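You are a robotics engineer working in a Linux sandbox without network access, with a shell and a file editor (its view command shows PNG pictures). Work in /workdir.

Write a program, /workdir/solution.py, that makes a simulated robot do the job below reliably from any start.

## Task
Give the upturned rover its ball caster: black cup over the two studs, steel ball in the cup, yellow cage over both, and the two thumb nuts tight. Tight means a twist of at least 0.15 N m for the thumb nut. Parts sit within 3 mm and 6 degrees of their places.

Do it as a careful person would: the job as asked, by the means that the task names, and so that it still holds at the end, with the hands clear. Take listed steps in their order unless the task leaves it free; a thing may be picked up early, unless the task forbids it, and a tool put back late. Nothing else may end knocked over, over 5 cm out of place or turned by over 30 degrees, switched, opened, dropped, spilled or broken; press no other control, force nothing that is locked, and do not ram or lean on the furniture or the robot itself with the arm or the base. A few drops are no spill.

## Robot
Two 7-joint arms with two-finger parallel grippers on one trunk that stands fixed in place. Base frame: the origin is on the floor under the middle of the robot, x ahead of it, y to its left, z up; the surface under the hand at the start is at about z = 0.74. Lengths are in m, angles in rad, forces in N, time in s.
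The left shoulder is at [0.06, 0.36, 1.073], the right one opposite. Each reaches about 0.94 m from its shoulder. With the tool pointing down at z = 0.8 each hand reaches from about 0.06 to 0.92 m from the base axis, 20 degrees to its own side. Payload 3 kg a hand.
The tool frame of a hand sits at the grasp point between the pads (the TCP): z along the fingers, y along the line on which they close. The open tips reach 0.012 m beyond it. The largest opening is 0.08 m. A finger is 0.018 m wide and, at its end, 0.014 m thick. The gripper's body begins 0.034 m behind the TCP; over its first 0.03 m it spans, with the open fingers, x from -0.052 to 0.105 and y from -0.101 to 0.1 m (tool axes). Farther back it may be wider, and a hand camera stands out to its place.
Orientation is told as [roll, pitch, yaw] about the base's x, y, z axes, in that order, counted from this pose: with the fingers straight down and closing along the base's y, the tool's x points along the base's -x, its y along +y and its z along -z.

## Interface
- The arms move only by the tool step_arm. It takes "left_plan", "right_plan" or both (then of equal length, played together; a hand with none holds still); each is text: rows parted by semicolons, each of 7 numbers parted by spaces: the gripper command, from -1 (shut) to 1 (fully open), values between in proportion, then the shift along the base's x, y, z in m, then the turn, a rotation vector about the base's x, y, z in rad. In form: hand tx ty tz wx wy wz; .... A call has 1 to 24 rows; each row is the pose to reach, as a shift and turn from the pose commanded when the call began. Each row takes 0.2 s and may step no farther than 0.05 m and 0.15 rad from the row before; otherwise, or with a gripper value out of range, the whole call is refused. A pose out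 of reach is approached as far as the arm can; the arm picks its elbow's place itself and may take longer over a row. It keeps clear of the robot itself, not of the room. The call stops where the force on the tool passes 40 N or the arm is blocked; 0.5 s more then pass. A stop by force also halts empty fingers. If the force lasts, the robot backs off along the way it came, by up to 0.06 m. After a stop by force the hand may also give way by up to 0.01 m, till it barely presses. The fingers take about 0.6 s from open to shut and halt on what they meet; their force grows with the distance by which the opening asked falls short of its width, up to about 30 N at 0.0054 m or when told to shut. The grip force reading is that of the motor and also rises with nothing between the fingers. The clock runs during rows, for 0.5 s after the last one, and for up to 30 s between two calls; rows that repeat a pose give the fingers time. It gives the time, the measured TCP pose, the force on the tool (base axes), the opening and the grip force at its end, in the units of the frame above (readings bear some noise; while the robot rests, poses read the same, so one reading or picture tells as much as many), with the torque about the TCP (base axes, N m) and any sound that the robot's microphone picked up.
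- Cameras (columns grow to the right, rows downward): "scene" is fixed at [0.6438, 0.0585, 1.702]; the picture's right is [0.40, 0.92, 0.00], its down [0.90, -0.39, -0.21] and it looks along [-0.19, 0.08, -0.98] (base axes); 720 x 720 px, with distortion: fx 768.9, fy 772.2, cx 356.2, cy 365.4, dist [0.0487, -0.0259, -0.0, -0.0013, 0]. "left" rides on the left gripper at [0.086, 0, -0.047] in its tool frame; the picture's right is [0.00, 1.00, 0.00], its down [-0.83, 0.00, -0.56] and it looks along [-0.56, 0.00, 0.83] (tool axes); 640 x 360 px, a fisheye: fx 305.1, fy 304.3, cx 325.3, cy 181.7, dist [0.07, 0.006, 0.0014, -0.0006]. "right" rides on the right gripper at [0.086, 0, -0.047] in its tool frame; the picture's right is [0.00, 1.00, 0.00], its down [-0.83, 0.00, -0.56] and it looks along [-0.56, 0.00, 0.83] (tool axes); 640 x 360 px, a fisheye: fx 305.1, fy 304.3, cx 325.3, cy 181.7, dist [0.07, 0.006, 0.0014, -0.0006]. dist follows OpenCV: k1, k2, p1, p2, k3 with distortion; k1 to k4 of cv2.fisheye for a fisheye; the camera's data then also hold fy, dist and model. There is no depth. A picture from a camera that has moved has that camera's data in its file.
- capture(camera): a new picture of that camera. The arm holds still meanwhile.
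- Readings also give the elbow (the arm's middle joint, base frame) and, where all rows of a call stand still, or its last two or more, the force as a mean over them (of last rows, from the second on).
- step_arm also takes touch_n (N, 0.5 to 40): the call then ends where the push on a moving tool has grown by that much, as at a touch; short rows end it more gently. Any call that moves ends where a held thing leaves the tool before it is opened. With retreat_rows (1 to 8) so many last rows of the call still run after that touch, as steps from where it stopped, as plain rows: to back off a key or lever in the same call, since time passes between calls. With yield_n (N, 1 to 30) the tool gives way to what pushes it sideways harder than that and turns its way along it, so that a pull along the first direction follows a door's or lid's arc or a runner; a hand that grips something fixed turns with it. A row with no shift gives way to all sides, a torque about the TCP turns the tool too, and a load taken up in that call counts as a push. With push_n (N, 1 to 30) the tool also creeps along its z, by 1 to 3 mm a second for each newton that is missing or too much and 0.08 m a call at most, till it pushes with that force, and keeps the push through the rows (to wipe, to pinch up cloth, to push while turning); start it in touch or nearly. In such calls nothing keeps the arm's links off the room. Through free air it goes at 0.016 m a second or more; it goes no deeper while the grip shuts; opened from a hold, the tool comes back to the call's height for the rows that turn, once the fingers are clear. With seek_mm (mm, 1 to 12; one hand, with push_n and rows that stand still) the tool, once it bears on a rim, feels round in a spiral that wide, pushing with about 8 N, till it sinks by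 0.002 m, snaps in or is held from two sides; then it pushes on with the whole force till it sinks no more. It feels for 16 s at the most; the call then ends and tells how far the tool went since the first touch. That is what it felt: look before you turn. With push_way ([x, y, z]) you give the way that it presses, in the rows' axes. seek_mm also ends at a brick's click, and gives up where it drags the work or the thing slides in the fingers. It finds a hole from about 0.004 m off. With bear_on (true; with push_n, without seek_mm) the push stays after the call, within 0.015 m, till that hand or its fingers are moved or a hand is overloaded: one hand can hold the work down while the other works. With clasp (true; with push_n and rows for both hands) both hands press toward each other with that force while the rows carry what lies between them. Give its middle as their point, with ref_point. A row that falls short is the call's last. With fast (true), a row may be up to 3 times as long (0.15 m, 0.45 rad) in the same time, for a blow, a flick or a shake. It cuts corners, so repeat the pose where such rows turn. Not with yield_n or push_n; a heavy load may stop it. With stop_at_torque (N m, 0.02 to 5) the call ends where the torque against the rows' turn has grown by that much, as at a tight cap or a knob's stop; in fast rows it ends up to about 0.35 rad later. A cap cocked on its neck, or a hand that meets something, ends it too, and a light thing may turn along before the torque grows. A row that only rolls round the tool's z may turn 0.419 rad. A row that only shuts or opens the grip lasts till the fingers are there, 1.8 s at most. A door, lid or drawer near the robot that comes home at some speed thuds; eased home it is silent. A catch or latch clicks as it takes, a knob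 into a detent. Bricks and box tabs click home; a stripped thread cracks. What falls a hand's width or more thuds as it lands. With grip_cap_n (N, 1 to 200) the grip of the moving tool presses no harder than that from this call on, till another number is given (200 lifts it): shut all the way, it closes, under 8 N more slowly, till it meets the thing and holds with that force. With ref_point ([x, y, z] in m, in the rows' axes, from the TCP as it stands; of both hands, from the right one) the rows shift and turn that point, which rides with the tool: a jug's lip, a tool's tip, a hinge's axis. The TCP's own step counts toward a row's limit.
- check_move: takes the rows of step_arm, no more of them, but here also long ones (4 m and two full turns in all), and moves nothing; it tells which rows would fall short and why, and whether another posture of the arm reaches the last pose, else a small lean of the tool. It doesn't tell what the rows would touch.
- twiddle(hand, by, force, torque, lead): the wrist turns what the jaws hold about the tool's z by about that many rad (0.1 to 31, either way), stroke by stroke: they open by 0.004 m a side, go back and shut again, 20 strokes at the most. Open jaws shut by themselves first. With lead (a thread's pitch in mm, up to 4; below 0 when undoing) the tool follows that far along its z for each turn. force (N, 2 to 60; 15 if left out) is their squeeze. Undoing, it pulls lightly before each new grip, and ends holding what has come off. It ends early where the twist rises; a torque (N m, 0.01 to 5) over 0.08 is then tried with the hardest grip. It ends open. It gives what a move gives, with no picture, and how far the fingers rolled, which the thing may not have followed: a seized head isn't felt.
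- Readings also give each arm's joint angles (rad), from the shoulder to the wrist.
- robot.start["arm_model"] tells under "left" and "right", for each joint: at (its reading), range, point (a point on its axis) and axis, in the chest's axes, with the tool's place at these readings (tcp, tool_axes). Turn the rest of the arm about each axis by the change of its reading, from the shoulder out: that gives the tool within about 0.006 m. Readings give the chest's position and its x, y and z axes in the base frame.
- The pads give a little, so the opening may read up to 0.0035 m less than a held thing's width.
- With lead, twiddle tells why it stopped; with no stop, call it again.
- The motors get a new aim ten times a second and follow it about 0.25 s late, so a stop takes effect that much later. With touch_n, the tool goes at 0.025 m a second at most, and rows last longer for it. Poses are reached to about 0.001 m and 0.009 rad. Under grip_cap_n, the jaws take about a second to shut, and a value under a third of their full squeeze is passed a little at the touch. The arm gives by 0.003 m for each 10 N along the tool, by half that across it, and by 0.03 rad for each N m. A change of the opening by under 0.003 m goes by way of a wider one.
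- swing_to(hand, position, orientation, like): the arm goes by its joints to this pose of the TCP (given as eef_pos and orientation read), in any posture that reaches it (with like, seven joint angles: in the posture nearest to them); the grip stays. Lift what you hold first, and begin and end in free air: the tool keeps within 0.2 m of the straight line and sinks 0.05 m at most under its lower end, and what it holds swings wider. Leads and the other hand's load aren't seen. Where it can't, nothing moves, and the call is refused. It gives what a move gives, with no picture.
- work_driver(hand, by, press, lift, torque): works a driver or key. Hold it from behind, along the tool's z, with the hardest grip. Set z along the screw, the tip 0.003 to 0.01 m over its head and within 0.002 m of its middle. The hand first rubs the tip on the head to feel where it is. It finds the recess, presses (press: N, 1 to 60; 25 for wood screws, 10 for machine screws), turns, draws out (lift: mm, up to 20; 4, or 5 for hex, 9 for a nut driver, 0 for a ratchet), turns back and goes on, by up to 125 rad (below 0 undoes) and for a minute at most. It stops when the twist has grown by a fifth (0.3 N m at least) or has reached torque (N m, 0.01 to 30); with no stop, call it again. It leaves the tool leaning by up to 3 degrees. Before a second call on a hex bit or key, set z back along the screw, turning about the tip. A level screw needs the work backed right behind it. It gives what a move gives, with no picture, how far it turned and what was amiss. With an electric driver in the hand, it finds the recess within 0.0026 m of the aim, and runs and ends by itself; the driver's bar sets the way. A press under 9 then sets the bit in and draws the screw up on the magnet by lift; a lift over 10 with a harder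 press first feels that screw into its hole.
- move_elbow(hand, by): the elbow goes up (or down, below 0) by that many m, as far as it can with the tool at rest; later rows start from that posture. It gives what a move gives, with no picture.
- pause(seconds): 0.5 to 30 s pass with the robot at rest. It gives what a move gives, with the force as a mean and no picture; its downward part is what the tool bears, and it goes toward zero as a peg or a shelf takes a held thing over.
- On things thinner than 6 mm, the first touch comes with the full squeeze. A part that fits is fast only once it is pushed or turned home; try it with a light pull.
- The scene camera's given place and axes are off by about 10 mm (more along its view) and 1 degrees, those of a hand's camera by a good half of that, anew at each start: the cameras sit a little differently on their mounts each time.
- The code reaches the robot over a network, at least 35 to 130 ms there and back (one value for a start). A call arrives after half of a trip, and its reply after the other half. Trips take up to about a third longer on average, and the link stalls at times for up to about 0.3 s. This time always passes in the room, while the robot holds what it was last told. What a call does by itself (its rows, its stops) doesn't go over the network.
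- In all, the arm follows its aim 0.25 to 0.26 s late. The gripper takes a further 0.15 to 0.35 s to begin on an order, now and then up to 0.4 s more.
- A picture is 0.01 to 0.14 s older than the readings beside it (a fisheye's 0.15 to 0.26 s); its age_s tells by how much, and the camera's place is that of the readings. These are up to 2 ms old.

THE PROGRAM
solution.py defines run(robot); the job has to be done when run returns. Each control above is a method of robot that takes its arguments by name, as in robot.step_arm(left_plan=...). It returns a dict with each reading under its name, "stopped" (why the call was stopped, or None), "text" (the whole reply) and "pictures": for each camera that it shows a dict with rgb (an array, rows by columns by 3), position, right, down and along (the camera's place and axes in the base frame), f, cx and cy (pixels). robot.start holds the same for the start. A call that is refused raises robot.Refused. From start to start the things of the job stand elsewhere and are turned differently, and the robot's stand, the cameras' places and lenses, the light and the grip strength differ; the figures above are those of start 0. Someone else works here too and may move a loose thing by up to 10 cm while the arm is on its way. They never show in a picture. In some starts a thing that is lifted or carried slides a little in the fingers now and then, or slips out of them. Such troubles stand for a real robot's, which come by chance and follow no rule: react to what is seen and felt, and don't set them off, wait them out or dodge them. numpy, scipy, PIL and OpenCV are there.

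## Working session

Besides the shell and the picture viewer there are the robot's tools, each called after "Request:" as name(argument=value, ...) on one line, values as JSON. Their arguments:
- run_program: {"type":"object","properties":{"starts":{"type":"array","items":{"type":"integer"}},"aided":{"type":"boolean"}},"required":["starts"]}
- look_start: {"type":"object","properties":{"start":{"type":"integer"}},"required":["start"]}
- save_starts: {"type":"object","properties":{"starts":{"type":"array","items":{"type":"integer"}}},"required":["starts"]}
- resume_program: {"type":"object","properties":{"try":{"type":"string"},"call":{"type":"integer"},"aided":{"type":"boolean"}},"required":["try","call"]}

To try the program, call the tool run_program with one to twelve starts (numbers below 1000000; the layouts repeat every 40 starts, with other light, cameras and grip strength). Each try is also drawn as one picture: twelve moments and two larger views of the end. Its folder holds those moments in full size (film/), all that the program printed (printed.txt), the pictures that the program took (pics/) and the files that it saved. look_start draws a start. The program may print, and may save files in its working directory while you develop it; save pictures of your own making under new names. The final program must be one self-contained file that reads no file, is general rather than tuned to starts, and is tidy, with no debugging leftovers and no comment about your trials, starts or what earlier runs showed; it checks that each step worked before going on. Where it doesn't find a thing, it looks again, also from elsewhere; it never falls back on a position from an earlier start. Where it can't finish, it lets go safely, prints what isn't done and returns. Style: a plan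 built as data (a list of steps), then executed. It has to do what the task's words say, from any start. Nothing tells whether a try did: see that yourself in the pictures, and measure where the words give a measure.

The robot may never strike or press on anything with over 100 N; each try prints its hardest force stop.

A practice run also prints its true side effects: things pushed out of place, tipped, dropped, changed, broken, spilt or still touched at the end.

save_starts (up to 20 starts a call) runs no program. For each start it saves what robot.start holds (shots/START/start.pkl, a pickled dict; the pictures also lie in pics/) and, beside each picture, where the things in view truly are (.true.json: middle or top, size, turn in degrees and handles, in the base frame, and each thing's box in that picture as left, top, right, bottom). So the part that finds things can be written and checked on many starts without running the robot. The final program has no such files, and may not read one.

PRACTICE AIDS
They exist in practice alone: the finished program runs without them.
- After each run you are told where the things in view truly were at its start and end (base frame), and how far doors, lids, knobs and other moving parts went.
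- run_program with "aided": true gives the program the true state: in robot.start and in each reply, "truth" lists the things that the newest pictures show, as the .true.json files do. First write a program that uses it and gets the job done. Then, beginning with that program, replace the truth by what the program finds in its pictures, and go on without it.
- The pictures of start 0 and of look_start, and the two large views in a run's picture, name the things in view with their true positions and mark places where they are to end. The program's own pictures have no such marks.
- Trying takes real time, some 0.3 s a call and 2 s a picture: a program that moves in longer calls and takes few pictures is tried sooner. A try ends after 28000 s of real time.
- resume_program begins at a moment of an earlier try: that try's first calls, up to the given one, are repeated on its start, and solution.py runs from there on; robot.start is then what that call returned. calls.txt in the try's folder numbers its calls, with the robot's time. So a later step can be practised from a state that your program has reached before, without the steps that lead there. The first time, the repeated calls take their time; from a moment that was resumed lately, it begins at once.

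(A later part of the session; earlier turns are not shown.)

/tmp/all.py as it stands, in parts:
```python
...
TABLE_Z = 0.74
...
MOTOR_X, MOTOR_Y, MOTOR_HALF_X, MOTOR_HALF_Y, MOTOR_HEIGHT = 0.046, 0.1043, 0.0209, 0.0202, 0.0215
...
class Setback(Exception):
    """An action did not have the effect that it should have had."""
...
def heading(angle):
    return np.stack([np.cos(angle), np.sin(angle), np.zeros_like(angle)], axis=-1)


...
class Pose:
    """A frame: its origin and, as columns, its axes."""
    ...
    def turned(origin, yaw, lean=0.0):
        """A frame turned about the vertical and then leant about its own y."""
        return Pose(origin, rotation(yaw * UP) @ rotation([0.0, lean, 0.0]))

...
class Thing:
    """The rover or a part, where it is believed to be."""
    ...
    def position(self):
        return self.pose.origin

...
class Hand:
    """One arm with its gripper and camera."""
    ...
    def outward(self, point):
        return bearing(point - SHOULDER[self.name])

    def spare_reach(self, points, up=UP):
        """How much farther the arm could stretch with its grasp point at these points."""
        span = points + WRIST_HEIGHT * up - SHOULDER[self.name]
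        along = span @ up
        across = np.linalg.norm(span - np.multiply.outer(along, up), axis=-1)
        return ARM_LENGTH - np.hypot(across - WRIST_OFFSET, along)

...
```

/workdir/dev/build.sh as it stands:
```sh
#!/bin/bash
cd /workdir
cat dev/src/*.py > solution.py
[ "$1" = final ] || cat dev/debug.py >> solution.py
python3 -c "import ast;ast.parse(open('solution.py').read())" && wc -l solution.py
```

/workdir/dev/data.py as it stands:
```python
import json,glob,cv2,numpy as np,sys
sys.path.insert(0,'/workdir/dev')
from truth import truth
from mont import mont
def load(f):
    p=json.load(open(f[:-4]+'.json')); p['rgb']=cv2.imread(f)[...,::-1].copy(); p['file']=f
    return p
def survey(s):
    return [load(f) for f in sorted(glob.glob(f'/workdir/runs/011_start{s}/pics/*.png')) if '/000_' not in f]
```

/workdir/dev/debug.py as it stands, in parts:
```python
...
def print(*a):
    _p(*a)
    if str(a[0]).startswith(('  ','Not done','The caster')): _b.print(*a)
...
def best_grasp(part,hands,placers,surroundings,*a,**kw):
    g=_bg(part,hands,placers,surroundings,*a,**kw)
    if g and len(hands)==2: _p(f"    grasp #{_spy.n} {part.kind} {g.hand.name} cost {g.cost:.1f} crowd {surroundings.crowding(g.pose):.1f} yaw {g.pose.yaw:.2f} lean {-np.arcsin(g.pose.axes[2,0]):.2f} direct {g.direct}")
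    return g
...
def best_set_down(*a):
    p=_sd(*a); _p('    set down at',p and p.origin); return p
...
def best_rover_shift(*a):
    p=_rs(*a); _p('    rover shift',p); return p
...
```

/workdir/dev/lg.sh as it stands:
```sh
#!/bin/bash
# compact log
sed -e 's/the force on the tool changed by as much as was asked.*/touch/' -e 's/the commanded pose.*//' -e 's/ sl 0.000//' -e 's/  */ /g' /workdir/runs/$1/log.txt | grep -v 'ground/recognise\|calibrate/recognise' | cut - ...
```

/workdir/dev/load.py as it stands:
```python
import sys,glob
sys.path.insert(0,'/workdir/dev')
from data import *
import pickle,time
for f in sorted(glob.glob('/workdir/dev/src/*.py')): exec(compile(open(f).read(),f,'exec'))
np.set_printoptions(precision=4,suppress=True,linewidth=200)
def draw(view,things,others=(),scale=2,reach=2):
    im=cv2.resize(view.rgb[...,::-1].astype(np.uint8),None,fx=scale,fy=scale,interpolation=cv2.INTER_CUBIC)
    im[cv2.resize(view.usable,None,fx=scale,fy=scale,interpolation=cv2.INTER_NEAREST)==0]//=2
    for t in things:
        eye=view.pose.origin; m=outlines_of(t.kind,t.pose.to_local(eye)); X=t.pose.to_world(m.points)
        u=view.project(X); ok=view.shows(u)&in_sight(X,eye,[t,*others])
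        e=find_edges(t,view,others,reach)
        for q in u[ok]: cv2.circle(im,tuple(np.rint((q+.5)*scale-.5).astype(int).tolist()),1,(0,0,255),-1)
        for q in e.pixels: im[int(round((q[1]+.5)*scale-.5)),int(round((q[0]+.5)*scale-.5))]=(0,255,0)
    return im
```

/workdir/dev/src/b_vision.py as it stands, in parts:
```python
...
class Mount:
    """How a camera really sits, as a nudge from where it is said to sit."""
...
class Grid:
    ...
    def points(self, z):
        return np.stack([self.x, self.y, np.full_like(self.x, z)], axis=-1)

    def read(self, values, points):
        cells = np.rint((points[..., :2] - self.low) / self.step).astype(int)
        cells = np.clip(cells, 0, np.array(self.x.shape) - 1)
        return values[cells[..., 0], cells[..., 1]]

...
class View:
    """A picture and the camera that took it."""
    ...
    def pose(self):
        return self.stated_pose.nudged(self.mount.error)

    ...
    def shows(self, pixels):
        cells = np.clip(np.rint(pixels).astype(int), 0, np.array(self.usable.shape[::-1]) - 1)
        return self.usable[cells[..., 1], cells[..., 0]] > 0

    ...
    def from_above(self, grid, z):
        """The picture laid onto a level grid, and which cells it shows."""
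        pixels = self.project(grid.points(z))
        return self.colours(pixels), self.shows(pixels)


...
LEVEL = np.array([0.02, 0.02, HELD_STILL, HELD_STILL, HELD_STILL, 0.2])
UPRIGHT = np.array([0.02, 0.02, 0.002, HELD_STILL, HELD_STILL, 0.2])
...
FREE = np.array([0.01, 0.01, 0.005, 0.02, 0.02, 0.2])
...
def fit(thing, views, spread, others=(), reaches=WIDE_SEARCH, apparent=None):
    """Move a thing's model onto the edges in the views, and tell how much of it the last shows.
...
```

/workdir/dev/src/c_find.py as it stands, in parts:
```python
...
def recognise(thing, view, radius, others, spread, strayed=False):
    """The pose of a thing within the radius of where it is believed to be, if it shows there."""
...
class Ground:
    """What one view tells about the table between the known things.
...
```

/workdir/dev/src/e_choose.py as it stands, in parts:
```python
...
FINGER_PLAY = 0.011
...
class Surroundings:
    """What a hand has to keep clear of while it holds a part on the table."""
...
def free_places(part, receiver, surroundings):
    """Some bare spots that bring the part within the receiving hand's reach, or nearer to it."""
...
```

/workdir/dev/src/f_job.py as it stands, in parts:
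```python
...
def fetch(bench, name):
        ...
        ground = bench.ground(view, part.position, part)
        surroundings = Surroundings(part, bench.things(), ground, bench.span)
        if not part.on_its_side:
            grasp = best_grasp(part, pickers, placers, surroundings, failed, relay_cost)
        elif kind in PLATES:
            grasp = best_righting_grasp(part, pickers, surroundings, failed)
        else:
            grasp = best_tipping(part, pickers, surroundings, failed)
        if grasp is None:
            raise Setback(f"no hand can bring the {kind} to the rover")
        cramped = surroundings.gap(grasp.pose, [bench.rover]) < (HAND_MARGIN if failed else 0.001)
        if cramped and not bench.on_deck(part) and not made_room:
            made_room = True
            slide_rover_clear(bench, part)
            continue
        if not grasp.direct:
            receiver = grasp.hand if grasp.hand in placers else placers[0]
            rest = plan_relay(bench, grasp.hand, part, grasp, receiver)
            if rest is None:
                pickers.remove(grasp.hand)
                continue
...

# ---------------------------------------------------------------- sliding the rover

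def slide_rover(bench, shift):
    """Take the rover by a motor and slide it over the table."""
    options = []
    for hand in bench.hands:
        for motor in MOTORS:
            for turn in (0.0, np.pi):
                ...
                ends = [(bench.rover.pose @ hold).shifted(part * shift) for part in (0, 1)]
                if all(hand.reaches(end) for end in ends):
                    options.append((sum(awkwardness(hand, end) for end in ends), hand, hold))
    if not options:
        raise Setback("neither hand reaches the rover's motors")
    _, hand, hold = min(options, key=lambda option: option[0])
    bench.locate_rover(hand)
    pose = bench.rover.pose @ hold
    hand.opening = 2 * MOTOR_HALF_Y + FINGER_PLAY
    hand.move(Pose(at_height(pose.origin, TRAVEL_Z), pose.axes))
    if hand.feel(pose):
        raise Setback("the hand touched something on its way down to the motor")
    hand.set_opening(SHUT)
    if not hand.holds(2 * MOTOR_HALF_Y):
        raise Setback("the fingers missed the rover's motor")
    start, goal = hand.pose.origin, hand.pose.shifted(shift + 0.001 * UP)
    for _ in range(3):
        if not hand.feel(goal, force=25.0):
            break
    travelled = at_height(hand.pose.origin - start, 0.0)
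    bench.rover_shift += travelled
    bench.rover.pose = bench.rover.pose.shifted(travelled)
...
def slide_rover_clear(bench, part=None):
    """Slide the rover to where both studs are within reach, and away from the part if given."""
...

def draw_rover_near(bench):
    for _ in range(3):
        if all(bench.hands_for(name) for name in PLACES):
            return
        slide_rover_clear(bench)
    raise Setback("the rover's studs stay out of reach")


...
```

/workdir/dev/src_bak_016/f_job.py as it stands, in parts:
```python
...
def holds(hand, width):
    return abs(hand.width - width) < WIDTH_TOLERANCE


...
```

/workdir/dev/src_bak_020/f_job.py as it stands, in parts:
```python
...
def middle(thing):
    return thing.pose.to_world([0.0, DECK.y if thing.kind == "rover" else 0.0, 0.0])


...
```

```bash
cd /workdir/dev; cat > t6.py <<'E'
from fv import *
run='052_start1046'
P=lambda n: load(f'/workdir/runs/{run}/pics/{n}.png')
for n in ['067_left','071_left','075_left','079_left','083_left']: print(n,np.round(P(n)['position'],3))
class R: start={'left_eef_pos':[.4,.4,1],'left_orientation':[0,0,0],'right_eef_pos':[.4,-.4,1],'right_orientation':[0,0,0]}
L,Rr=Hand(R,'left'),Hand(R,'right')
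m=Mount()
cage=Thing('cage',Pose.turned([0.746,0.309,0.7425],1.55))
views=[View(P(f'{n}_left'),m) for n in ['049','053','057','060','064']]
app=[recognise(cage,v,.14,[],FREE) for v in views]
r=fit(cage,views,UPRIGHT,[],apparent=app); m.calibrated=True; print(r.support,r.pose.origin,m.error); cage.pose=r.pose
cup=Thing('cup',Pose.turned([0.836,0.307,0.745],1.55))
ball=Thing('ball',Pose([0.744,0.073,0.7405])); n1=Thing('nut',Pose([0.915,0.296,0.74])); n2=Thing('nut',Pose([0.734,0.206,0.745]))
V=View(P('071_left'),m)
rover=Thing('rover',Pose.turned([0.765,-0.165,0.79],0.14)); rover.pose=recognise(rover,V,.14,[],LEVEL) or rover.pose; print(rover.pose.origin,rover.pose.yaw)
things=[rover,cup,cage,ball,n1,n2]
ims=[]
for n in ['071_left','079_left']:
    V=View(P(n),m)
    centre=cup.position-max(0,0.08-Rr.spare_reach(cup.position))*heading(Rr.outward(cup.position))
    G=Ground(V,centre,things,[],cup)
    S=Surroundings(cup,things,G,(-.4,.45))
    g=best_grasp(cup,[L,Rr],[Rr],S)
    pl=free_places(cup,Rr,S); print(n,len(pl),[(round(c,1),np.round(p.origin,3),round(p.yaw,2)) for c,p in pl[:6]]); print(best_set_down(cup,g,Rr,S))
    col,sh=V.from_above(G.grid,0.745)
    a=col[...,::-1].astype(np.uint8).copy(); b=cv2.applyColorMap(np.uint8(np.clip(G.room/0.04,0,1)*255),cv2.COLORMAP_JET)
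    b[G.inland<0]//=3
    pts=G.grid.points(0.7575)
    for h,c in ((L,(255,255,255)),(Rr,(255,0,255))):
        e=abs(h.spare_reach(pts)-0.008)<0.001; a[e]=c; b[e]=c
    ims.append(cv2.resize(np.hstack([a,b]),None,fx=1.5,fy=1.5))
cv2.imwrite('/tmp/o.png',np.vstack(ims))
E
python3 t6.py
```

```text
067_left [0.698 0.323 0.993]
071_left [0.569 0.124 1.101]
075_left [0.696 0.315 0.995]
079_left [0.696 0.314 0.995]
083_left [0.569 0.125 1.099]
0.7894736842105263 [0.7466 0.3081 0.7446] [ 0.0057  0.0013 -0.0008 -0.0043 -0.0045  0.0076]
[ 0.7676 -0.1423  0.79  ] 0.14754003691086204
071_left 6 [(6.0, array([ 0.76 , -0.092,  0.79 ]), 0.15), (np.float64(45.5), array([0.838, 0.061, 0.742]), 0.52), (np.float64(53.1), array([0.846, 0.093, 0.742]), 0.0), (np.float64(55.8), array([0.862, 0.077, 0.742]), 0.52), (np.float64(65.5), array([0.798, 0.213, 0.742]), 1.05), (np.float64(77.3), array([0.814, 0.245, 0.742]), 1.05)]
<load.Pose object at 0x7fad6299b290>
079_left 22 [(6.0, array([ 0.76 , -0.092,  0.79 ]), 0.15), (np.float64(45.5), array([0.838, 0.061, 0.742]), 0.52), (np.float64(45.6), array([0.838, 0.061, 0.742]), 2.62), (np.float64(46.9), array([0.846, 0.053, 0.742]), 0.0), (np.float64(51.4), array([0.846, 0.085, 0.742]), 0.0), (np.float64(52.3), array([0.862, 0.053, 0.742]), 2.62)]
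<load.Pose object at 0x7fad62991490>
```

View /tmp/o.png

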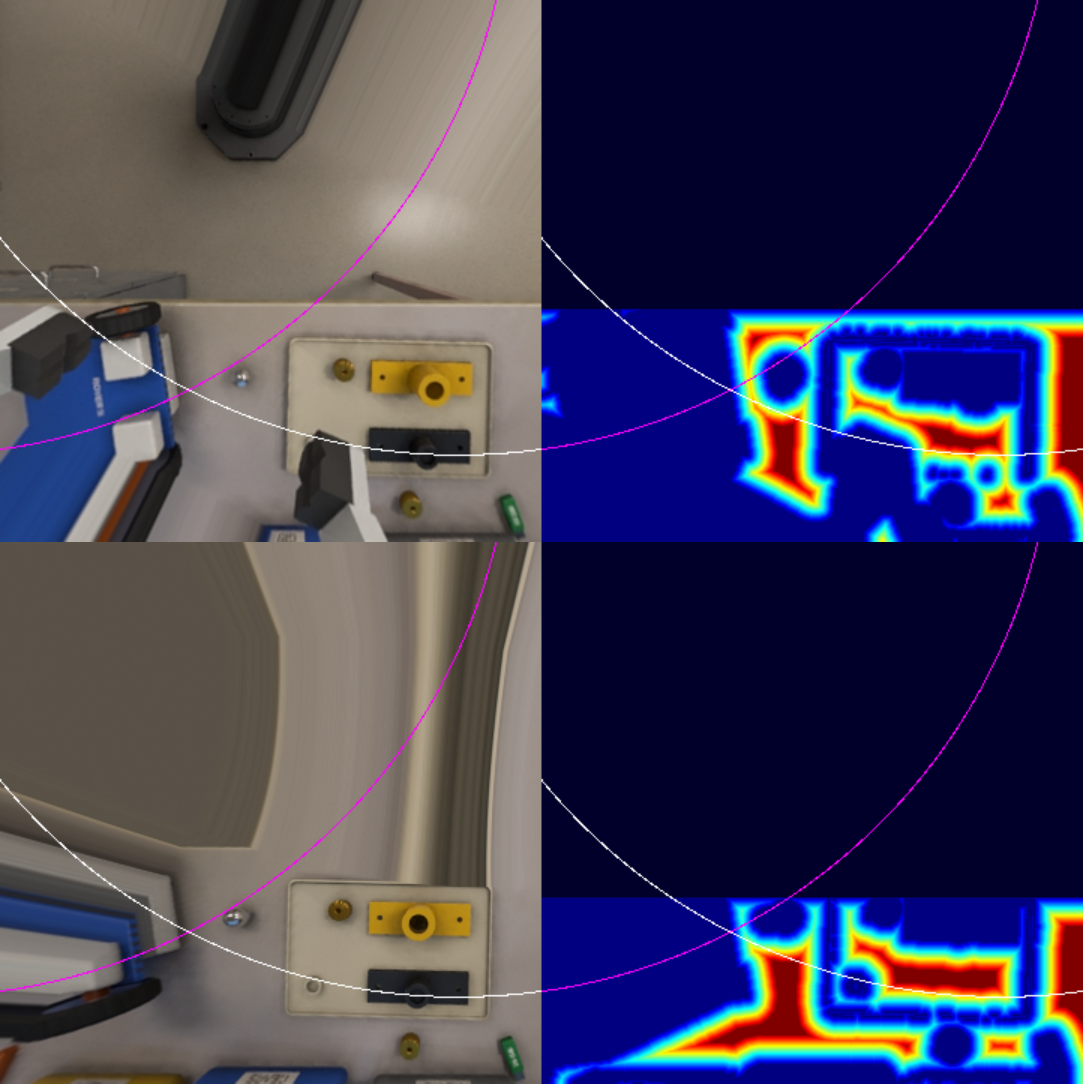

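```bash
cd /workdir/dev; cat > t7.py <<'E'
from load import *
import re
class R: start={'left_eef_pos':[.4,.4,1],'left_orientation':[0,0,0],'right_eef_pos':[.4,-.4,1],'right_orientation':[0,0,0]}
H={n:Hand(R,n) for n in ('left','right')}
n=0;deck=0;sp=[]
for f in sorted(glob.glob('/workdir/runs/0[345]*/log.txt')):
    L=[l.strip() for l in open(f) if re.search(r'grasp #|set down at',l)]
    for i,l in enumerate(L):
        if not l.startswith('set down'): continue
        prev=L[i-1].split(); nxt=L[i+1].split() if i+1<len(L) else None
        if 'None' in l: print(f.split('/')[-2],'NONE',L[i-1]); continue
        p=np.array(re.findall(r'-?\d+\.?\d*',l),float); n+=1; deck+=p[2]>0.79
        if nxt and nxt[0]=='grasp' and prev[0]=='grasp':
            s=H[nxt[3]].spare_reach(p); sp.append(s)
            if s<0.012 or (nxt[-1]=='False' and nxt[2]==prev[2] and False): print(f.split('/')[-2],prev[2],prev[3],'->',nxt[3],nxt[-1],p,round(s,3))
print(n,deck,np.percentile(sp,[0,5,25,50]))
E
python3 t7.py
```

```text
033_start125 NONE grasp #413 nut right cost 0.8 crowd 0.6 yaw 1.57 lean -0.00 direct True
033_start125 NONE grasp #454 nut right cost 0.5 crowd 0.4 yaw -0.00 lean -0.00 direct True
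033_start125 NONE grasp #497 nut right cost 0.6 crowd 0.5 yaw -0.00 lean -0.00 direct True
033_start125 NONE grasp #543 nut right cost 0.6 crowd 0.5 yaw -0.02 lean -0.00 direct True
033_start125 NONE grasp #589 nut right cost 0.6 crowd 0.5 yaw -0.02 lean -0.00 direct True
033_start129 cup left -> right False [0.7285 0.0877 0.7625] -0.004
036_start134 cup left -> right False [0.7732 0.0367 0.7625] -0.016
041_start147 NONE grasp #63 cup left cost 9.5 crowd 0.0 yaw -0.26 lean -0.00 direct False
041_start147 NONE grasp #108 cup left cost 9.5 crowd 0.0 yaw -0.26 lean 0.00 direct False
041_start151 cup left -> right False [0.7366 0.1012 0.7625] -0.018
041_start151 cage left -> right False [0.6919 0.1264 0.7655] 0.003
044_start166 cage left -> right True [0.7351 0.0539 0.7655] 0.009
044_start169 cup left -> right False [0.7291 0.079  0.7625] 0.0
044_start174 cage left -> right False [0.765  0.0129 0.7655] 0.003
045_start187 NONE grasp #63 cup left cost 9.5 crowd 0.0 yaw -0.20 lean -0.00 direct False
045_start187 NONE grasp #169 cage left cost 9.5 crowd 0.0 yaw -0.26 lean -0.00 direct False
046_start191 cup left -> right False [0.7368 0.1009 0.7625] -0.018
046_start191 cage left -> right False [0.6922 0.1261 0.7655] 0.003
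048_start289 cup left -> right False [0.7288 0.0792 0.7625] 0.0
051_start1027 NONE grasp #156 cage left cost 9.5 crowd 0.0 yaw -0.25 lean -0.00 direct False
051_start1031 cup left -> right False [0.7369 0.101  0.7625] -0.019
051_start1031 cage left -> right False [0.6968 0.1291 0.7655] -0.002
203 9 [-0.0186  0.0032  0.0246  0.0401]
```

```bash
cd /workdir/dev; python3 - <<'E'
p='src/f_job.py'
s=open(p).read()
def sub(a,b):
    global s
    assert s.count(a)==1,a
    s=s.replace(a,b)
sub('''        if grasp is None:
            raise Setback(f"no hand can bring the {kind} to the rover")
''','''        if grasp is None:
            if pickers != bench.hands:
                clear_relay_spot(bench, part)
            raise Setback(f"no hand can bring the {kind} to the rover")
''')
sub('''def draw_rover_near(bench):''','''def clear_relay_spot(bench, part):
    """Slide the rover off the strip of table that both hands reach, to pass the part on there."""
    spot = [middle(bench.rover)[0], 0.04 * np.sign(part.position[1]), TABLE_Z]
    slide_rover_clear(bench, Thing(part.kind, Pose(spot)))


def draw_rover_near(bench):''')
open(p,'w').write(s)
E
cat >> t6.py <<'E'
V=View(P('032_right'),Mount())
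V=View(P('071_left'),m)
G=Ground(V,middle(rover),things,[])
print(best_rover_shift(rover,[L,Rr],things[1:],G,Thing('cup',Pose([middle(rover)[0],0.04,TABLE_Z]))))
E
python3 t6.py | tail -1; ./build.sh; sed -n 20,44p ../runs/052_start1046/calls.txt | tr '\n' ';'
```

```text
[-0.01  0.    0.  ]
2211 solution.py
20 34.5 s pause;21 34.7 s capture;22 37.3 s step_arm;23 38.4 s pause;24 38.5 s capture;25 40.9 s step_arm;26 42.1 s pause;27 42.2 s capture;28 44.3 s step_arm;29 48.1 s step_arm;30 49.8 s step_arm;31 53.0 s step_arm;32 55.0 s step_arm;33 56.0 s step_arm;34 57.5 s step_arm;35 58.6 s pause;36 58.7 s capture;37 63.3 s step_arm;38 66.3 s step_arm;39 67.4 s pause;40 67.6 s capture;41 70.2 s step_arm;42 71.4 s pause;43 71.5 s capture;44 74.6 s step_arm;
```

Request:
resume_program(try="052_start1046", call=37)

```text
start 1046: the program ran to its end; ended at 1282 s after 682 calls; force stops 0; side effects: none; picture: runs/053_start1046/film.png
truly, at the start (base frame, m): upturned rover middle [0.807, -0.08, 0.787], turned 8.0 degrees; caster cup middle [0.836, 0.307, 0.757], turned -91.0 degrees; steel ball middle [0.744, 0.073, 0.753], turned 114.0 degrees; caster cage middle [0.746, 0.309, 0.763], turned -91.0 degrees; thumb nut middle [0.915, 0.296, 0.746], turned -133.0 degrees; thumb nut middle [0.734, 0.206, 0.751], turned 18.0 degrees; caster parts board middle [0.787, 0.268, 0.745], turned -91.0 degrees
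truly, at the end (base frame, m): upturned rover middle [0.748, -0.096, 0.787], turned 6.0 degrees; caster cup middle [0.753, -0.152, 0.802], turned -174.0 degrees; steel ball middle [0.753, -0.152, 0.822], turned 164.0 degrees; caster cage middle [0.753, -0.152, 0.814], turned 6.0 degrees; thumb nut middle [0.702, -0.157, 0.808], turned -142.0 degrees; thumb nut middle [0.805, -0.146, 0.808], turned -86.0 degrees
truly, parts that move: main mouse second button slides from 0 (shut) to 1 (open) mm: -0 at the start, -0 to -0 on the way, -0 at the end; main mouse wheel turns from 0 (shut) to 360 (open) degrees: -0 at the start, -0 to -0 on the way, -0 at the end; main mouse main button slides from 0 (shut) to 1 (open) mm: -0 at the start, -0 to -0 on the way, -0 at the end; tower power button slides from 0 (shut) to 2 (open) mm: -0 at the start, -0 to -0 on the way, -0 at the end; top drawer slides from 0 (shut) to 380 (open) mm: 0 at the start, 0 to 0 on the way, 0 at the end; generator crank turns from 0 (shut) to 360 (open) degrees: -0 at the start, -0 to -0 on the way, -0 at the end; generator pinion turns from 0 (shut) to 360 (open) degrees: 0 at the start, 0 to 0 on the way, 0 at the end; kitchen scale tare button slides from 0 (shut) to 2 (open) mm: -0 at the start, -0 to -0 on the way, -0 at the end
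  no hand can bring the cup to the rover
  the nut slipped out
  the nut slipped out
  the nut slipped out
  the first nut does not take the thread; turning it over
  the nut slipped out
  the first nut holds against 0.19 N m, 0.1 mm above the cage
  the second nut holds against 0.26 N m, -0.1 mm above the cage
  the fingers missed the rover's motor
The caster is fitted and both nuts are tight.
```

```bash
cd /workdir; dev/lg.sh 053_start1046 175 | grep -E 'grasp #|set down|rover shift|^put|^tight|^let|^leave|^take|slipped|missed|no hand|thread|recognise rover' | cut -c1-150; tail -32 runs/053_start1046/calls_log.txt | grep step_arm | cut -c1-200
```

```text
 fit recognise/recognise rover ['093r'] sup 0.86 at [ 0.7568 -0.1426 0.79 ] yaw 0.146 moved [0.4 0.4 0. ]
put the cup over the studs
 grasp #38 cup left cost 4.3 crowd 0.0 yaw -1.60 lean -0.00 direct False
 set down at None
 rover shift [ 0.02 -0.1 0. ]
 fit recognise/recognise rover ['142r'] sup 0.86 at [ 0.7567 -0.1427 0.79 ] yaw 0.146 moved [0.3 0.4 0. ]
 fit recognise/recognise rover ['160r'] sup 0.78 at [ 0.7759 -0.2385 0.79 ] yaw 0.152 moved [-0.9 1.4 0. ]
 no hand can bring the cup to the rover
 grasp #67 cup left cost 4.3 crowd 0.0 yaw -1.60 lean -0.00 direct False
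 set down at [ 0.7501 -0.0035 0.7625]
 grasp #90 cup right cost 2.2 crowd 0.0 yaw -1.31 lean -0.00 direct True
put the ball in the cup
 grasp #121 ball right cost 0.7 crowd 0.2 yaw 0.79 lean -0.20 direct True
put the cage over both
 grasp #147 cage left cost 4.1 crowd 0.0 yaw -1.59 lean -0.00 direct False
 set down at [0.7354 0.0295 0.7655]
 grasp #170 cage right cost 1.1 crowd 0.5 yaw -0.52 lean -0.00 direct True
put the first nut on its stud
 grasp #198 nut left cost 4.3 crowd 0.4 yaw -0.52 lean -0.00 direct False
 set down at [0.723 0.0367 0.7565]
 grasp #221 nut right cost 0.4 crowd 0.2 yaw 1.31 lean -0.00 direct True
 the nut slipped out
 grasp #246 nut left cost 6.8 crowd 0.5 yaw 2.88 lean 0.40 direct False
 set down at [0.7192 0.0513 0.7595]
 grasp #270 nut right cost 0.7 crowd 0.2 yaw 1.57 lean -0.00 direct True
 the nut slipped out
 fit recognise/recognise rover ['557r'] sup 0.74 at [ 0.776 -0.2382 0.79 ] yaw 0.153 moved [-1.3 0.9 0. ]
 grasp #298 nut left cost 3.9 crowd 0.1 yaw -0.52 lean -0.00 direct False
 set down at [0.7195 0.052 0.7565]
 the nut slipped out
 fit recognise/recognise rover ['609r'] sup 0.74 at [ 0.7759 -0.2382 0.79 ] yaw 0.153 moved [-1.1 0.9 0. ]
 grasp #331 nut left cost 4.1 crowd 0.0 yaw -1.83 lean 0.00 direct False
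 set down at [0.7192 0.0525 0.7565]
 grasp #354 nut right cost 0.7 crowd 0.4 yaw 1.05 lean -0.00 direct True
 set down at [0.7147 0.0536 0.7565]
 the first nut does not take the thread; turning it over
 grasp #415 nut right cost 0.3 crowd 0.0 yaw 1.83 lean -0.00 direct True
 the nut slipped out
 fit recognise/recognise rover ['811r'] sup 0.75 at [ 0.7753 -0.2383 0.79 ] yaw 0.148 moved [-1.3 0.9 0. ]
 grasp #444 nut right cost 0.4 crowd 0.1 yaw 1.57 lean -0.00 direct True
tighten the first nut
put the second nut on its stud
 fit recognise/recognise rover ['1024r'] sup 0.76 at [ 0.7725 -0.2383 0.79 ] yaw 0.128 moved [0.3 0.9 0. ]
 grasp #570 nut right cost 0.9 crowd 0.2 yaw 1.89 lean -0.00 direct True
tighten the second nut
let go
leave the rover where it stood
 fit recognise/recognise rover ['1245r'] sup 0.76 at [ 0.7711 -0.2379 0.79 ] yaw 0.122 moved [-0. 0.7 0. ]
 the fingers missed the rover's motor
 fit recognise/recognise rover ['1259r'] sup 0.79 at [ 0.7706 -0.2377 0.79 ] yaw 0.113 moved [0.1 0.8 0. ]
 fit recognise/recognise rover ['1277r'] sup 0.87 at [ 0.7537 -0.1506 0.79 ] yaw 0.101 moved [-1.7 -0.7 0. ]
take the hands away
#651 t=1232.2 step_arm {} right rows=1 p=[0.824, -0.2326, 0.8165] o=[0.002, 0.0, 0.361] F=[-0.3, -0.3, -0.5] T=[0.03, -0.02, 0.31] w=0.0245 J=[0.079, 1.068, 0.143, 1.059, -0.145, 1.025, -0.136] E=[0.3
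#652 t=1233.4 step_arm {} right rows=1 p=[0.824, -0.2326, 0.8164] o=[0.002, 0.0, 0.351] F=[0.7, 0.8, 0.3] T=[-0.02, 0.0, -0.01] w=0.0325 J=[0.079, 1.068, 0.141, 1.059, -0.143, 1.025, -0.127] E=[0.3742
#653 t=1234.4 step_arm {} right rows=2 p=[0.8238, -0.2323, 0.8169] o=[0.002, 0.0, 0.129] F=[-0.8, 0.5, 0.0] T=[-0.02, 0.0, 0.02] w=0.0325 J=[0.101, 1.065, 0.106, 1.061, -0.106, 1.021, 0.079] E=[0.3767
#654 t=1235.4 step_arm {} right rows=1 p=[0.823, -0.2325, 0.8421] o=[0.002, 0.0, 0.133] F=[0.4, 0.3, 0.1] T=[-0.03, 0.01, -0.01] w=0.0325 J=[0.099, 1.018, 0.108, 1.08, -0.105, 1.049, 0.075] E=[0.3683,
#655 t=1236.6 step_arm {} right rows=1 p=[0.8231, -0.2324, 0.8422] o=[0.002, 0.0, 0.133] F=[-0.6, -0.3, -0.2] T=[-0.01, 0.04, -0.03] w=0.0122 J=[0.099, 1.018, 0.108, 1.08, -0.105, 1.049, 0.075] E=[0.3
#656 t=1239.2 step_arm {'touch_n': 3.0} right rows=10 p=[0.8239, -0.2324, 0.8271] o=[0.002, 0.0, 0.133] F=[-0.6, -0.6, -0.9] T=[0.0, -0.01, 0.0] w=0.0122 J=[0.101, 1.047, 0.106, 1.065, -0.105, 1.035, 
#657 t=1240.2 step_arm {} right rows=2 p=[0.8228, -0.2332, 0.8796] o=[0.002, 0.0, 0.133] F=[0.0, 0.1, -0.3] T=[0.0, 0.05, -0.02] w=0.0122 J=[0.098, 0.96, 0.11, 1.086, -0.099, 1.101, 0.073] E=[0.3666, 
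#660 t=1243.9 step_arm {} right rows=4 p=[0.7594, -0.189, 0.977] o=[0.004, 0.197, 0.237] F=[-0.3, -1.1, 0.1] T=[0.01, -0.01, 0.01] w=0.0122 J=[0.152, 0.801, 0.143, 1.082, -0.094, 1.463, 0.045] E=[0.33
#663 t=1247.2 step_arm {} right rows=4 p=[0.7121, -0.1389, 0.8809] o=[-0.003, 0.0, 0.12] F=[0.0, 0.3, 1.4] T=[-0.02, 0.01, 0.0] w=0.0517 J=[0.215, 0.651, 0.133, 1.634, -0.11, 0.864, 0.271] E=[0.3067, 
#664 t=1250.8 step_arm {'touch_n': 4.0} right rows=15 p=[0.7131, -0.1399, 0.808] o=[-0.003, 0.002, 0.122] F=[0.1, -0.1, 1.0] T=[0.0, 0.0, 0.01] w=0.0517 J=[0.223, 0.78, 0.117, 1.616, -0.124, 0.754, 0.
#665 t=1252.5 step_arm {} right rows=1 p=[0.7134, -0.1407, 0.808] o=[-0.003, 0.002, 0.12] F=[-0.7, -2.4, -0.7] T=[0.04, 0.04, 0.03] w=0.0444 J=[0.223, 0.78, 0.117, 1.618, -0.124, 0.754, 0.276] E=[0.33
#668 t=1255.8 step_arm {} right rows=1 p=[0.7132, -0.1397, 0.8081] o=[-0.003, 0.002, 0.119] F=[0.4, -0.4, -0.3] T=[0.0, -0.03, -0.01] w=0.0518 J=[0.225, 0.78, 0.117, 1.616, -0.124, 0.754, 0.279] E=[0.
#669 t=1257.0 step_arm {} right rows=3 p=[0.7129, -0.1401, 0.8804] o=[-0.002, -0.002, 0.119] F=[1.2, -0.6, -1.0] T=[0.01, -0.02, -0.01] w=0.0518 J=[0.215, 0.649, 0.129, 1.637, -0.106, 0.86, 0.269] E=[
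#670 t=1258.4 step_arm {} right rows=4 p=[0.7582, -0.1885, 0.9771] o=[0.004, 0.192, 0.243] F=[-0.2, 0.5, -0.5] T=[0.05, -0.01, 0.03] w=0.0518 J=[0.155, 0.789, 0.138, 1.101, -0.093, 1.449, 0.038] E=[0.
#673 t=1262.4 step_arm {} right rows=4 p=[0.7121, -0.1397, 0.8804] o=[0.0, 0.002, 0.117] F=[0.2, 0.0, 0.0] T=[0.0, 0.01, 0.01] w=0.0518 J=[0.218, 0.649, 0.127, 1.635, -0.101, 0.864, 0.269] E=[0.3073, 
#674 t=1266.8 step_arm {'touch_n': 4.0} right rows=15 p=[0.7132, -0.1381, 0.8096] o=[0.0, 0.002, 0.117] F=[-0.1, 0.1, -0.8] T=[-0.03, 0.0, -0.02] w=0.0518 J=[0.23, 0.778, 0.112, 1.614, -0.115, 0.756, 
#675 t=1268.5 step_arm {} right rows=1 p=[0.7134, -0.1394, 0.8095] o=[-0.002, 0.002, 0.112] F=[-0.1, -3.1, 2.5] T=[0.05, 0.0, -0.02] w=0.044 J=[0.23, 0.778, 0.11, 1.616, -0.115, 0.756, 0.281] E=[0.331
#676 t=1272.8 step_arm {'touch_n': 25.0} right rows=18 p=[0.697, -0.053, 0.8098] o=[0.0, 0.006, 0.103] F=[0.0, -4.3, 0.0] T=[0.38, 0.21, -0.26] w=0.0441 J=[0.351, 0.829, 0.119, 1.52, -0.119, 0.803, 0.
#677 t=1274.0 step_arm {} right rows=1 p=[0.6971, -0.0509, 0.8112] o=[0.0, 0.004, 0.113] F=[-0.7, 0.6, -0.3] T=[-0.01, 0.01, 0.03] w=0.0518 J=[0.353, 0.829, 0.12, 1.517, -0.12, 0.806, 0.405] E=[0.3249
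#678 t=1275.0 step_arm {} right rows=2 p=[0.698, -0.0516, 0.8803] o=[0.0, 0.005, 0.112] F=[-0.7, -0.3, 0.0] T=[0.02, -0.03, 0.01] w=0.0518 J=[0.346, 0.712, 0.131, 1.525, -0.106, 0.915, 0.396] E=[0.307
#679 t=1276.5 step_arm {} right rows=4 p=[0.6974, -0.1192, 0.9949] o=[0.003, 0.0, 0.36] F=[-1.0, 0.8, 0.1] T=[-0.03, 0.05, 0.03] w=0.0518 J=[0.213, 0.48, 0.176, 1.604, -0.089, 1.066, 0.052] E=[0.2721,
#682 t=1281.5 step_arm {} right rows=13 p=[0.3789, -0.42, 1.0799] o=[0.0, -0.007, 0.004] F=[-1.0, -0.6, 0.3] T=[-0.03, 0.0, -0.01] w=0.0518 J=[-0.113, -0.735, -0.066, 2.712, -0.047, 1.157, -0.148] E=[
```

```bash
cd /workdir; echo motor widths; grep -h "touch_n': 25.0" runs/0[345]*/calls_log.txt | grep -o ' w=[0-9.]*' | sort | uniq -c | tr '\n' ' '; echo; grep -l "missed the rover" runs/*/printed.txt; echo slips per run; grep -c "slipped out" runs/0[45]*/printed.txt | cut -d: -f2 | sort | uniq -c | tr '\n' ' '; echo; python3 - <<'E'
import re
L=open('/workdir/runs/053_start1046/calls_log.txt').read().split('\n')
prev=None
for i,l in enumerate(L):
    if 'left the tool' in l or 'leaves' in l or 'slip' in l or 'thud' in l or 'left the' in l:
        for k in L[max(0,i-4):i+1]:
            if 'step_arm' in k: print(re.sub(r' J=.*?E=\[.*?\]','',k)[:260])
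        print()
E
```

```text
motor widths
      1  w=0.0435       1  w=0.0436       3  w=0.0437       7  w=0.0438      16  w=0.0439       7  w=0.044      10  w=0.0441       9  w=0.0442       2  w=0.0443 
runs/053_start1046/printed.txt
slips per run
     90 0      16 1       5 2       1 4 
#307 t=582.3 step_arm {'touch_n': 4.0} left rows=6 p=[0.7571, 0.0874, 0.7587] o=[-0.002, -0.002, -0.523] F=[-0.3, 0.1, -0.3] T=[0.03, 0.0, -0.01] w=0.0362 []
#308 t=583.7 step_arm {'touch_n': 4.0} left rows=4 p=[0.7569, 0.0873, 0.7522] o=[-0.002, -0.002, -0.523] F=[0.3, 0.4, 0.2] T=[-0.01, 0.01, -0.03] w=0.0362 []
#309 t=585.0 step_arm {} left rows=1 p=[0.7569, 0.0874, 0.7522] o=[0.0, -0.002, -0.523] F=[-0.9, -0.1, 0.0] T=[0.0, -0.05, 0.02] w=0.0255 []
#310 t=585.8 step_arm {} left rows=1 p=[0.757, 0.0873, 0.7648] o=[-0.002, 0.0, -0.523] F=[-0.3, 0.0, -1.3] T=[0.0, 0.04, 0.0] w=0.0255 []
#311 t=587.3 step_arm {} left rows=4 p=[0.7567, 0.0879, 0.8798] o=[-0.002, -0.002, -0.523] F=[-0.1, -0.2, 0.8] T=[-0.04, 0.03, -0.01] w=0.0252 ['heard: thud']

#308 t=583.7 step_arm {'touch_n': 4.0} left rows=4 p=[0.7569, 0.0873, 0.7522] o=[-0.002, -0.002, -0.523] F=[0.3, 0.4, 0.2] T=[-0.01, 0.01, -0.03] w=0.0362 []
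#309 t=585.0 step_arm {} left rows=1 p=[0.7569, 0.0874, 0.7522] o=[0.0, -0.002, -0.523] F=[-0.9, -0.1, 0.0] T=[0.0, -0.05, 0.02] w=0.0255 []
#310 t=585.8 step_arm {} left rows=1 p=[0.757, 0.0873, 0.7648] o=[-0.002, 0.0, -0.523] F=[-0.3, 0.0, -1.3] T=[0.0, 0.04, 0.0] w=0.0255 []
#311 t=587.3 step_arm {} left rows=4 p=[0.7567, 0.0879, 0.8798] o=[-0.002, -0.002, -0.523] F=[-0.1, -0.2, 0.8] T=[-0.04, 0.03, -0.01] w=0.0252 ['heard: thud']
#312 t=588.5 step_arm {} left rows=2 p=[0.7307, 0.0631, 0.8791] o=[-0.002, -0.002, -0.525] F=[-0.2, -0.2, -0.2] T=[0.04, -0.03, -0.01] w=0.0 ['stopped in row 2 (left hand): the held thing left the tool; the commanded pose is now the measured one']

#421 t=787.3 step_arm {'touch_n': 4.0} right rows=6 p=[0.7159, 0.0538, 0.7603] o=[0.002, -0.005, 1.838] F=[0.4, 0.5, 0.3] T=[0.02, 0.0, 0.03] w=0.0361 []
#422 t=788.8 step_arm {'touch_n': 4.0} right rows=4 p=[0.7159, 0.0536, 0.7535] o=[0.002, -0.005, 1.838] F=[0.3, -0.1, -0.2] T=[0.0, -0.02, -0.02] w=0.0361 []
#423 t=790.0 step_arm {} right rows=1 p=[0.716, 0.0536, 0.7535] o=[0.002, -0.005, 1.838] F=[-0.3, -0.4, 0.4] T=[-0.01, 0.0, 0.01] w=0.0251 []
#424 t=790.8 step_arm {} right rows=1 p=[0.7159, 0.0533, 0.7655] o=[0.002, -0.005, 1.836] F=[0.3, 0.8, 0.3] T=[0.05, 0.03, 0.01] w=0.0253 []
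#425 t=792.0 step_arm {} right rows=4 p=[0.7171, 0.0544, 0.8115] o=[-0.004, -0.005, 1.838] F=[-0.5, 0.7, 1.8] T=[-0.03, 0.0, -0.03] w=0.0 ['stopped in row 3 (right hand): the held thing left the tool; the commanded pose is now the measured one']
```

```bash
cd /workdir; python3 - <<'E'
import re,glob,numpy as np,collections
# widths during the first lift after each grasp
W=[]
for f in glob.glob('/workdir/runs/0[45]*/calls_log.txt'):
    L=[l for l in open(f) if ' step_arm ' in l]
    for a,b,c in zip(L,L[1:],L[2:]):
        wa,wb,wc=(float(re.search(r' w=([\d.]+)',x).group(1)) for x in (a,b,c))
        if 'touch_n' in a and 'rows=1 ' in b and wb<wa-0.003 and 'rows=1 ' in c: W.append((round(wa,3),wb))
D=collections.defaultdict(list)
for a,b in W: D[round(a/0.003)*0.003].append(b)
for k in sorted(D): print(round(k,3),len(D[k]),np.percentile(D[k],[0,1,50,99,100]).round(4))
E
cd dev; python3 - <<'E'
def edit(p,pairs):
    s=open(p).read()
    for a,b in pairs:
        assert s.count(a)==1,a
        s=s.replace(a,b)
    open(p,'w').write(s)
edit('src/f_job.py',[('hand.opening = 2 * MOTOR_HALF_Y + FINGER_PLAY','hand.opening = MOTOR_WIDTH + FINGER_PLAY'),('hand.holds(2 * MOTOR_HALF_Y)','hand.holds(MOTOR_WIDTH)'),
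('''# ---------------------------------------------------------------- sliding the rover

''','''# ---------------------------------------------------------------- sliding the rover

# A motor's edges are rounded, so it is wider between the fingers than its outline shows.
MOTOR_WIDTH = 0.044


''')])
E
./build.sh
```

```text
0.036 341 [0.0236 0.0238 0.0245 0.0256 0.0265]
0.039 2 [0.0295 0.0295 0.0295 0.0295 0.0295]
0.042 125 [0.0289 0.0289 0.0295 0.03   0.03  ]
0.048 87 [0.0372 0.0373 0.0386 0.0389 0.039 ]
0.051 39 [0.0372 0.0372 0.0384 0.0423 0.0444]
2215 solution.py
```

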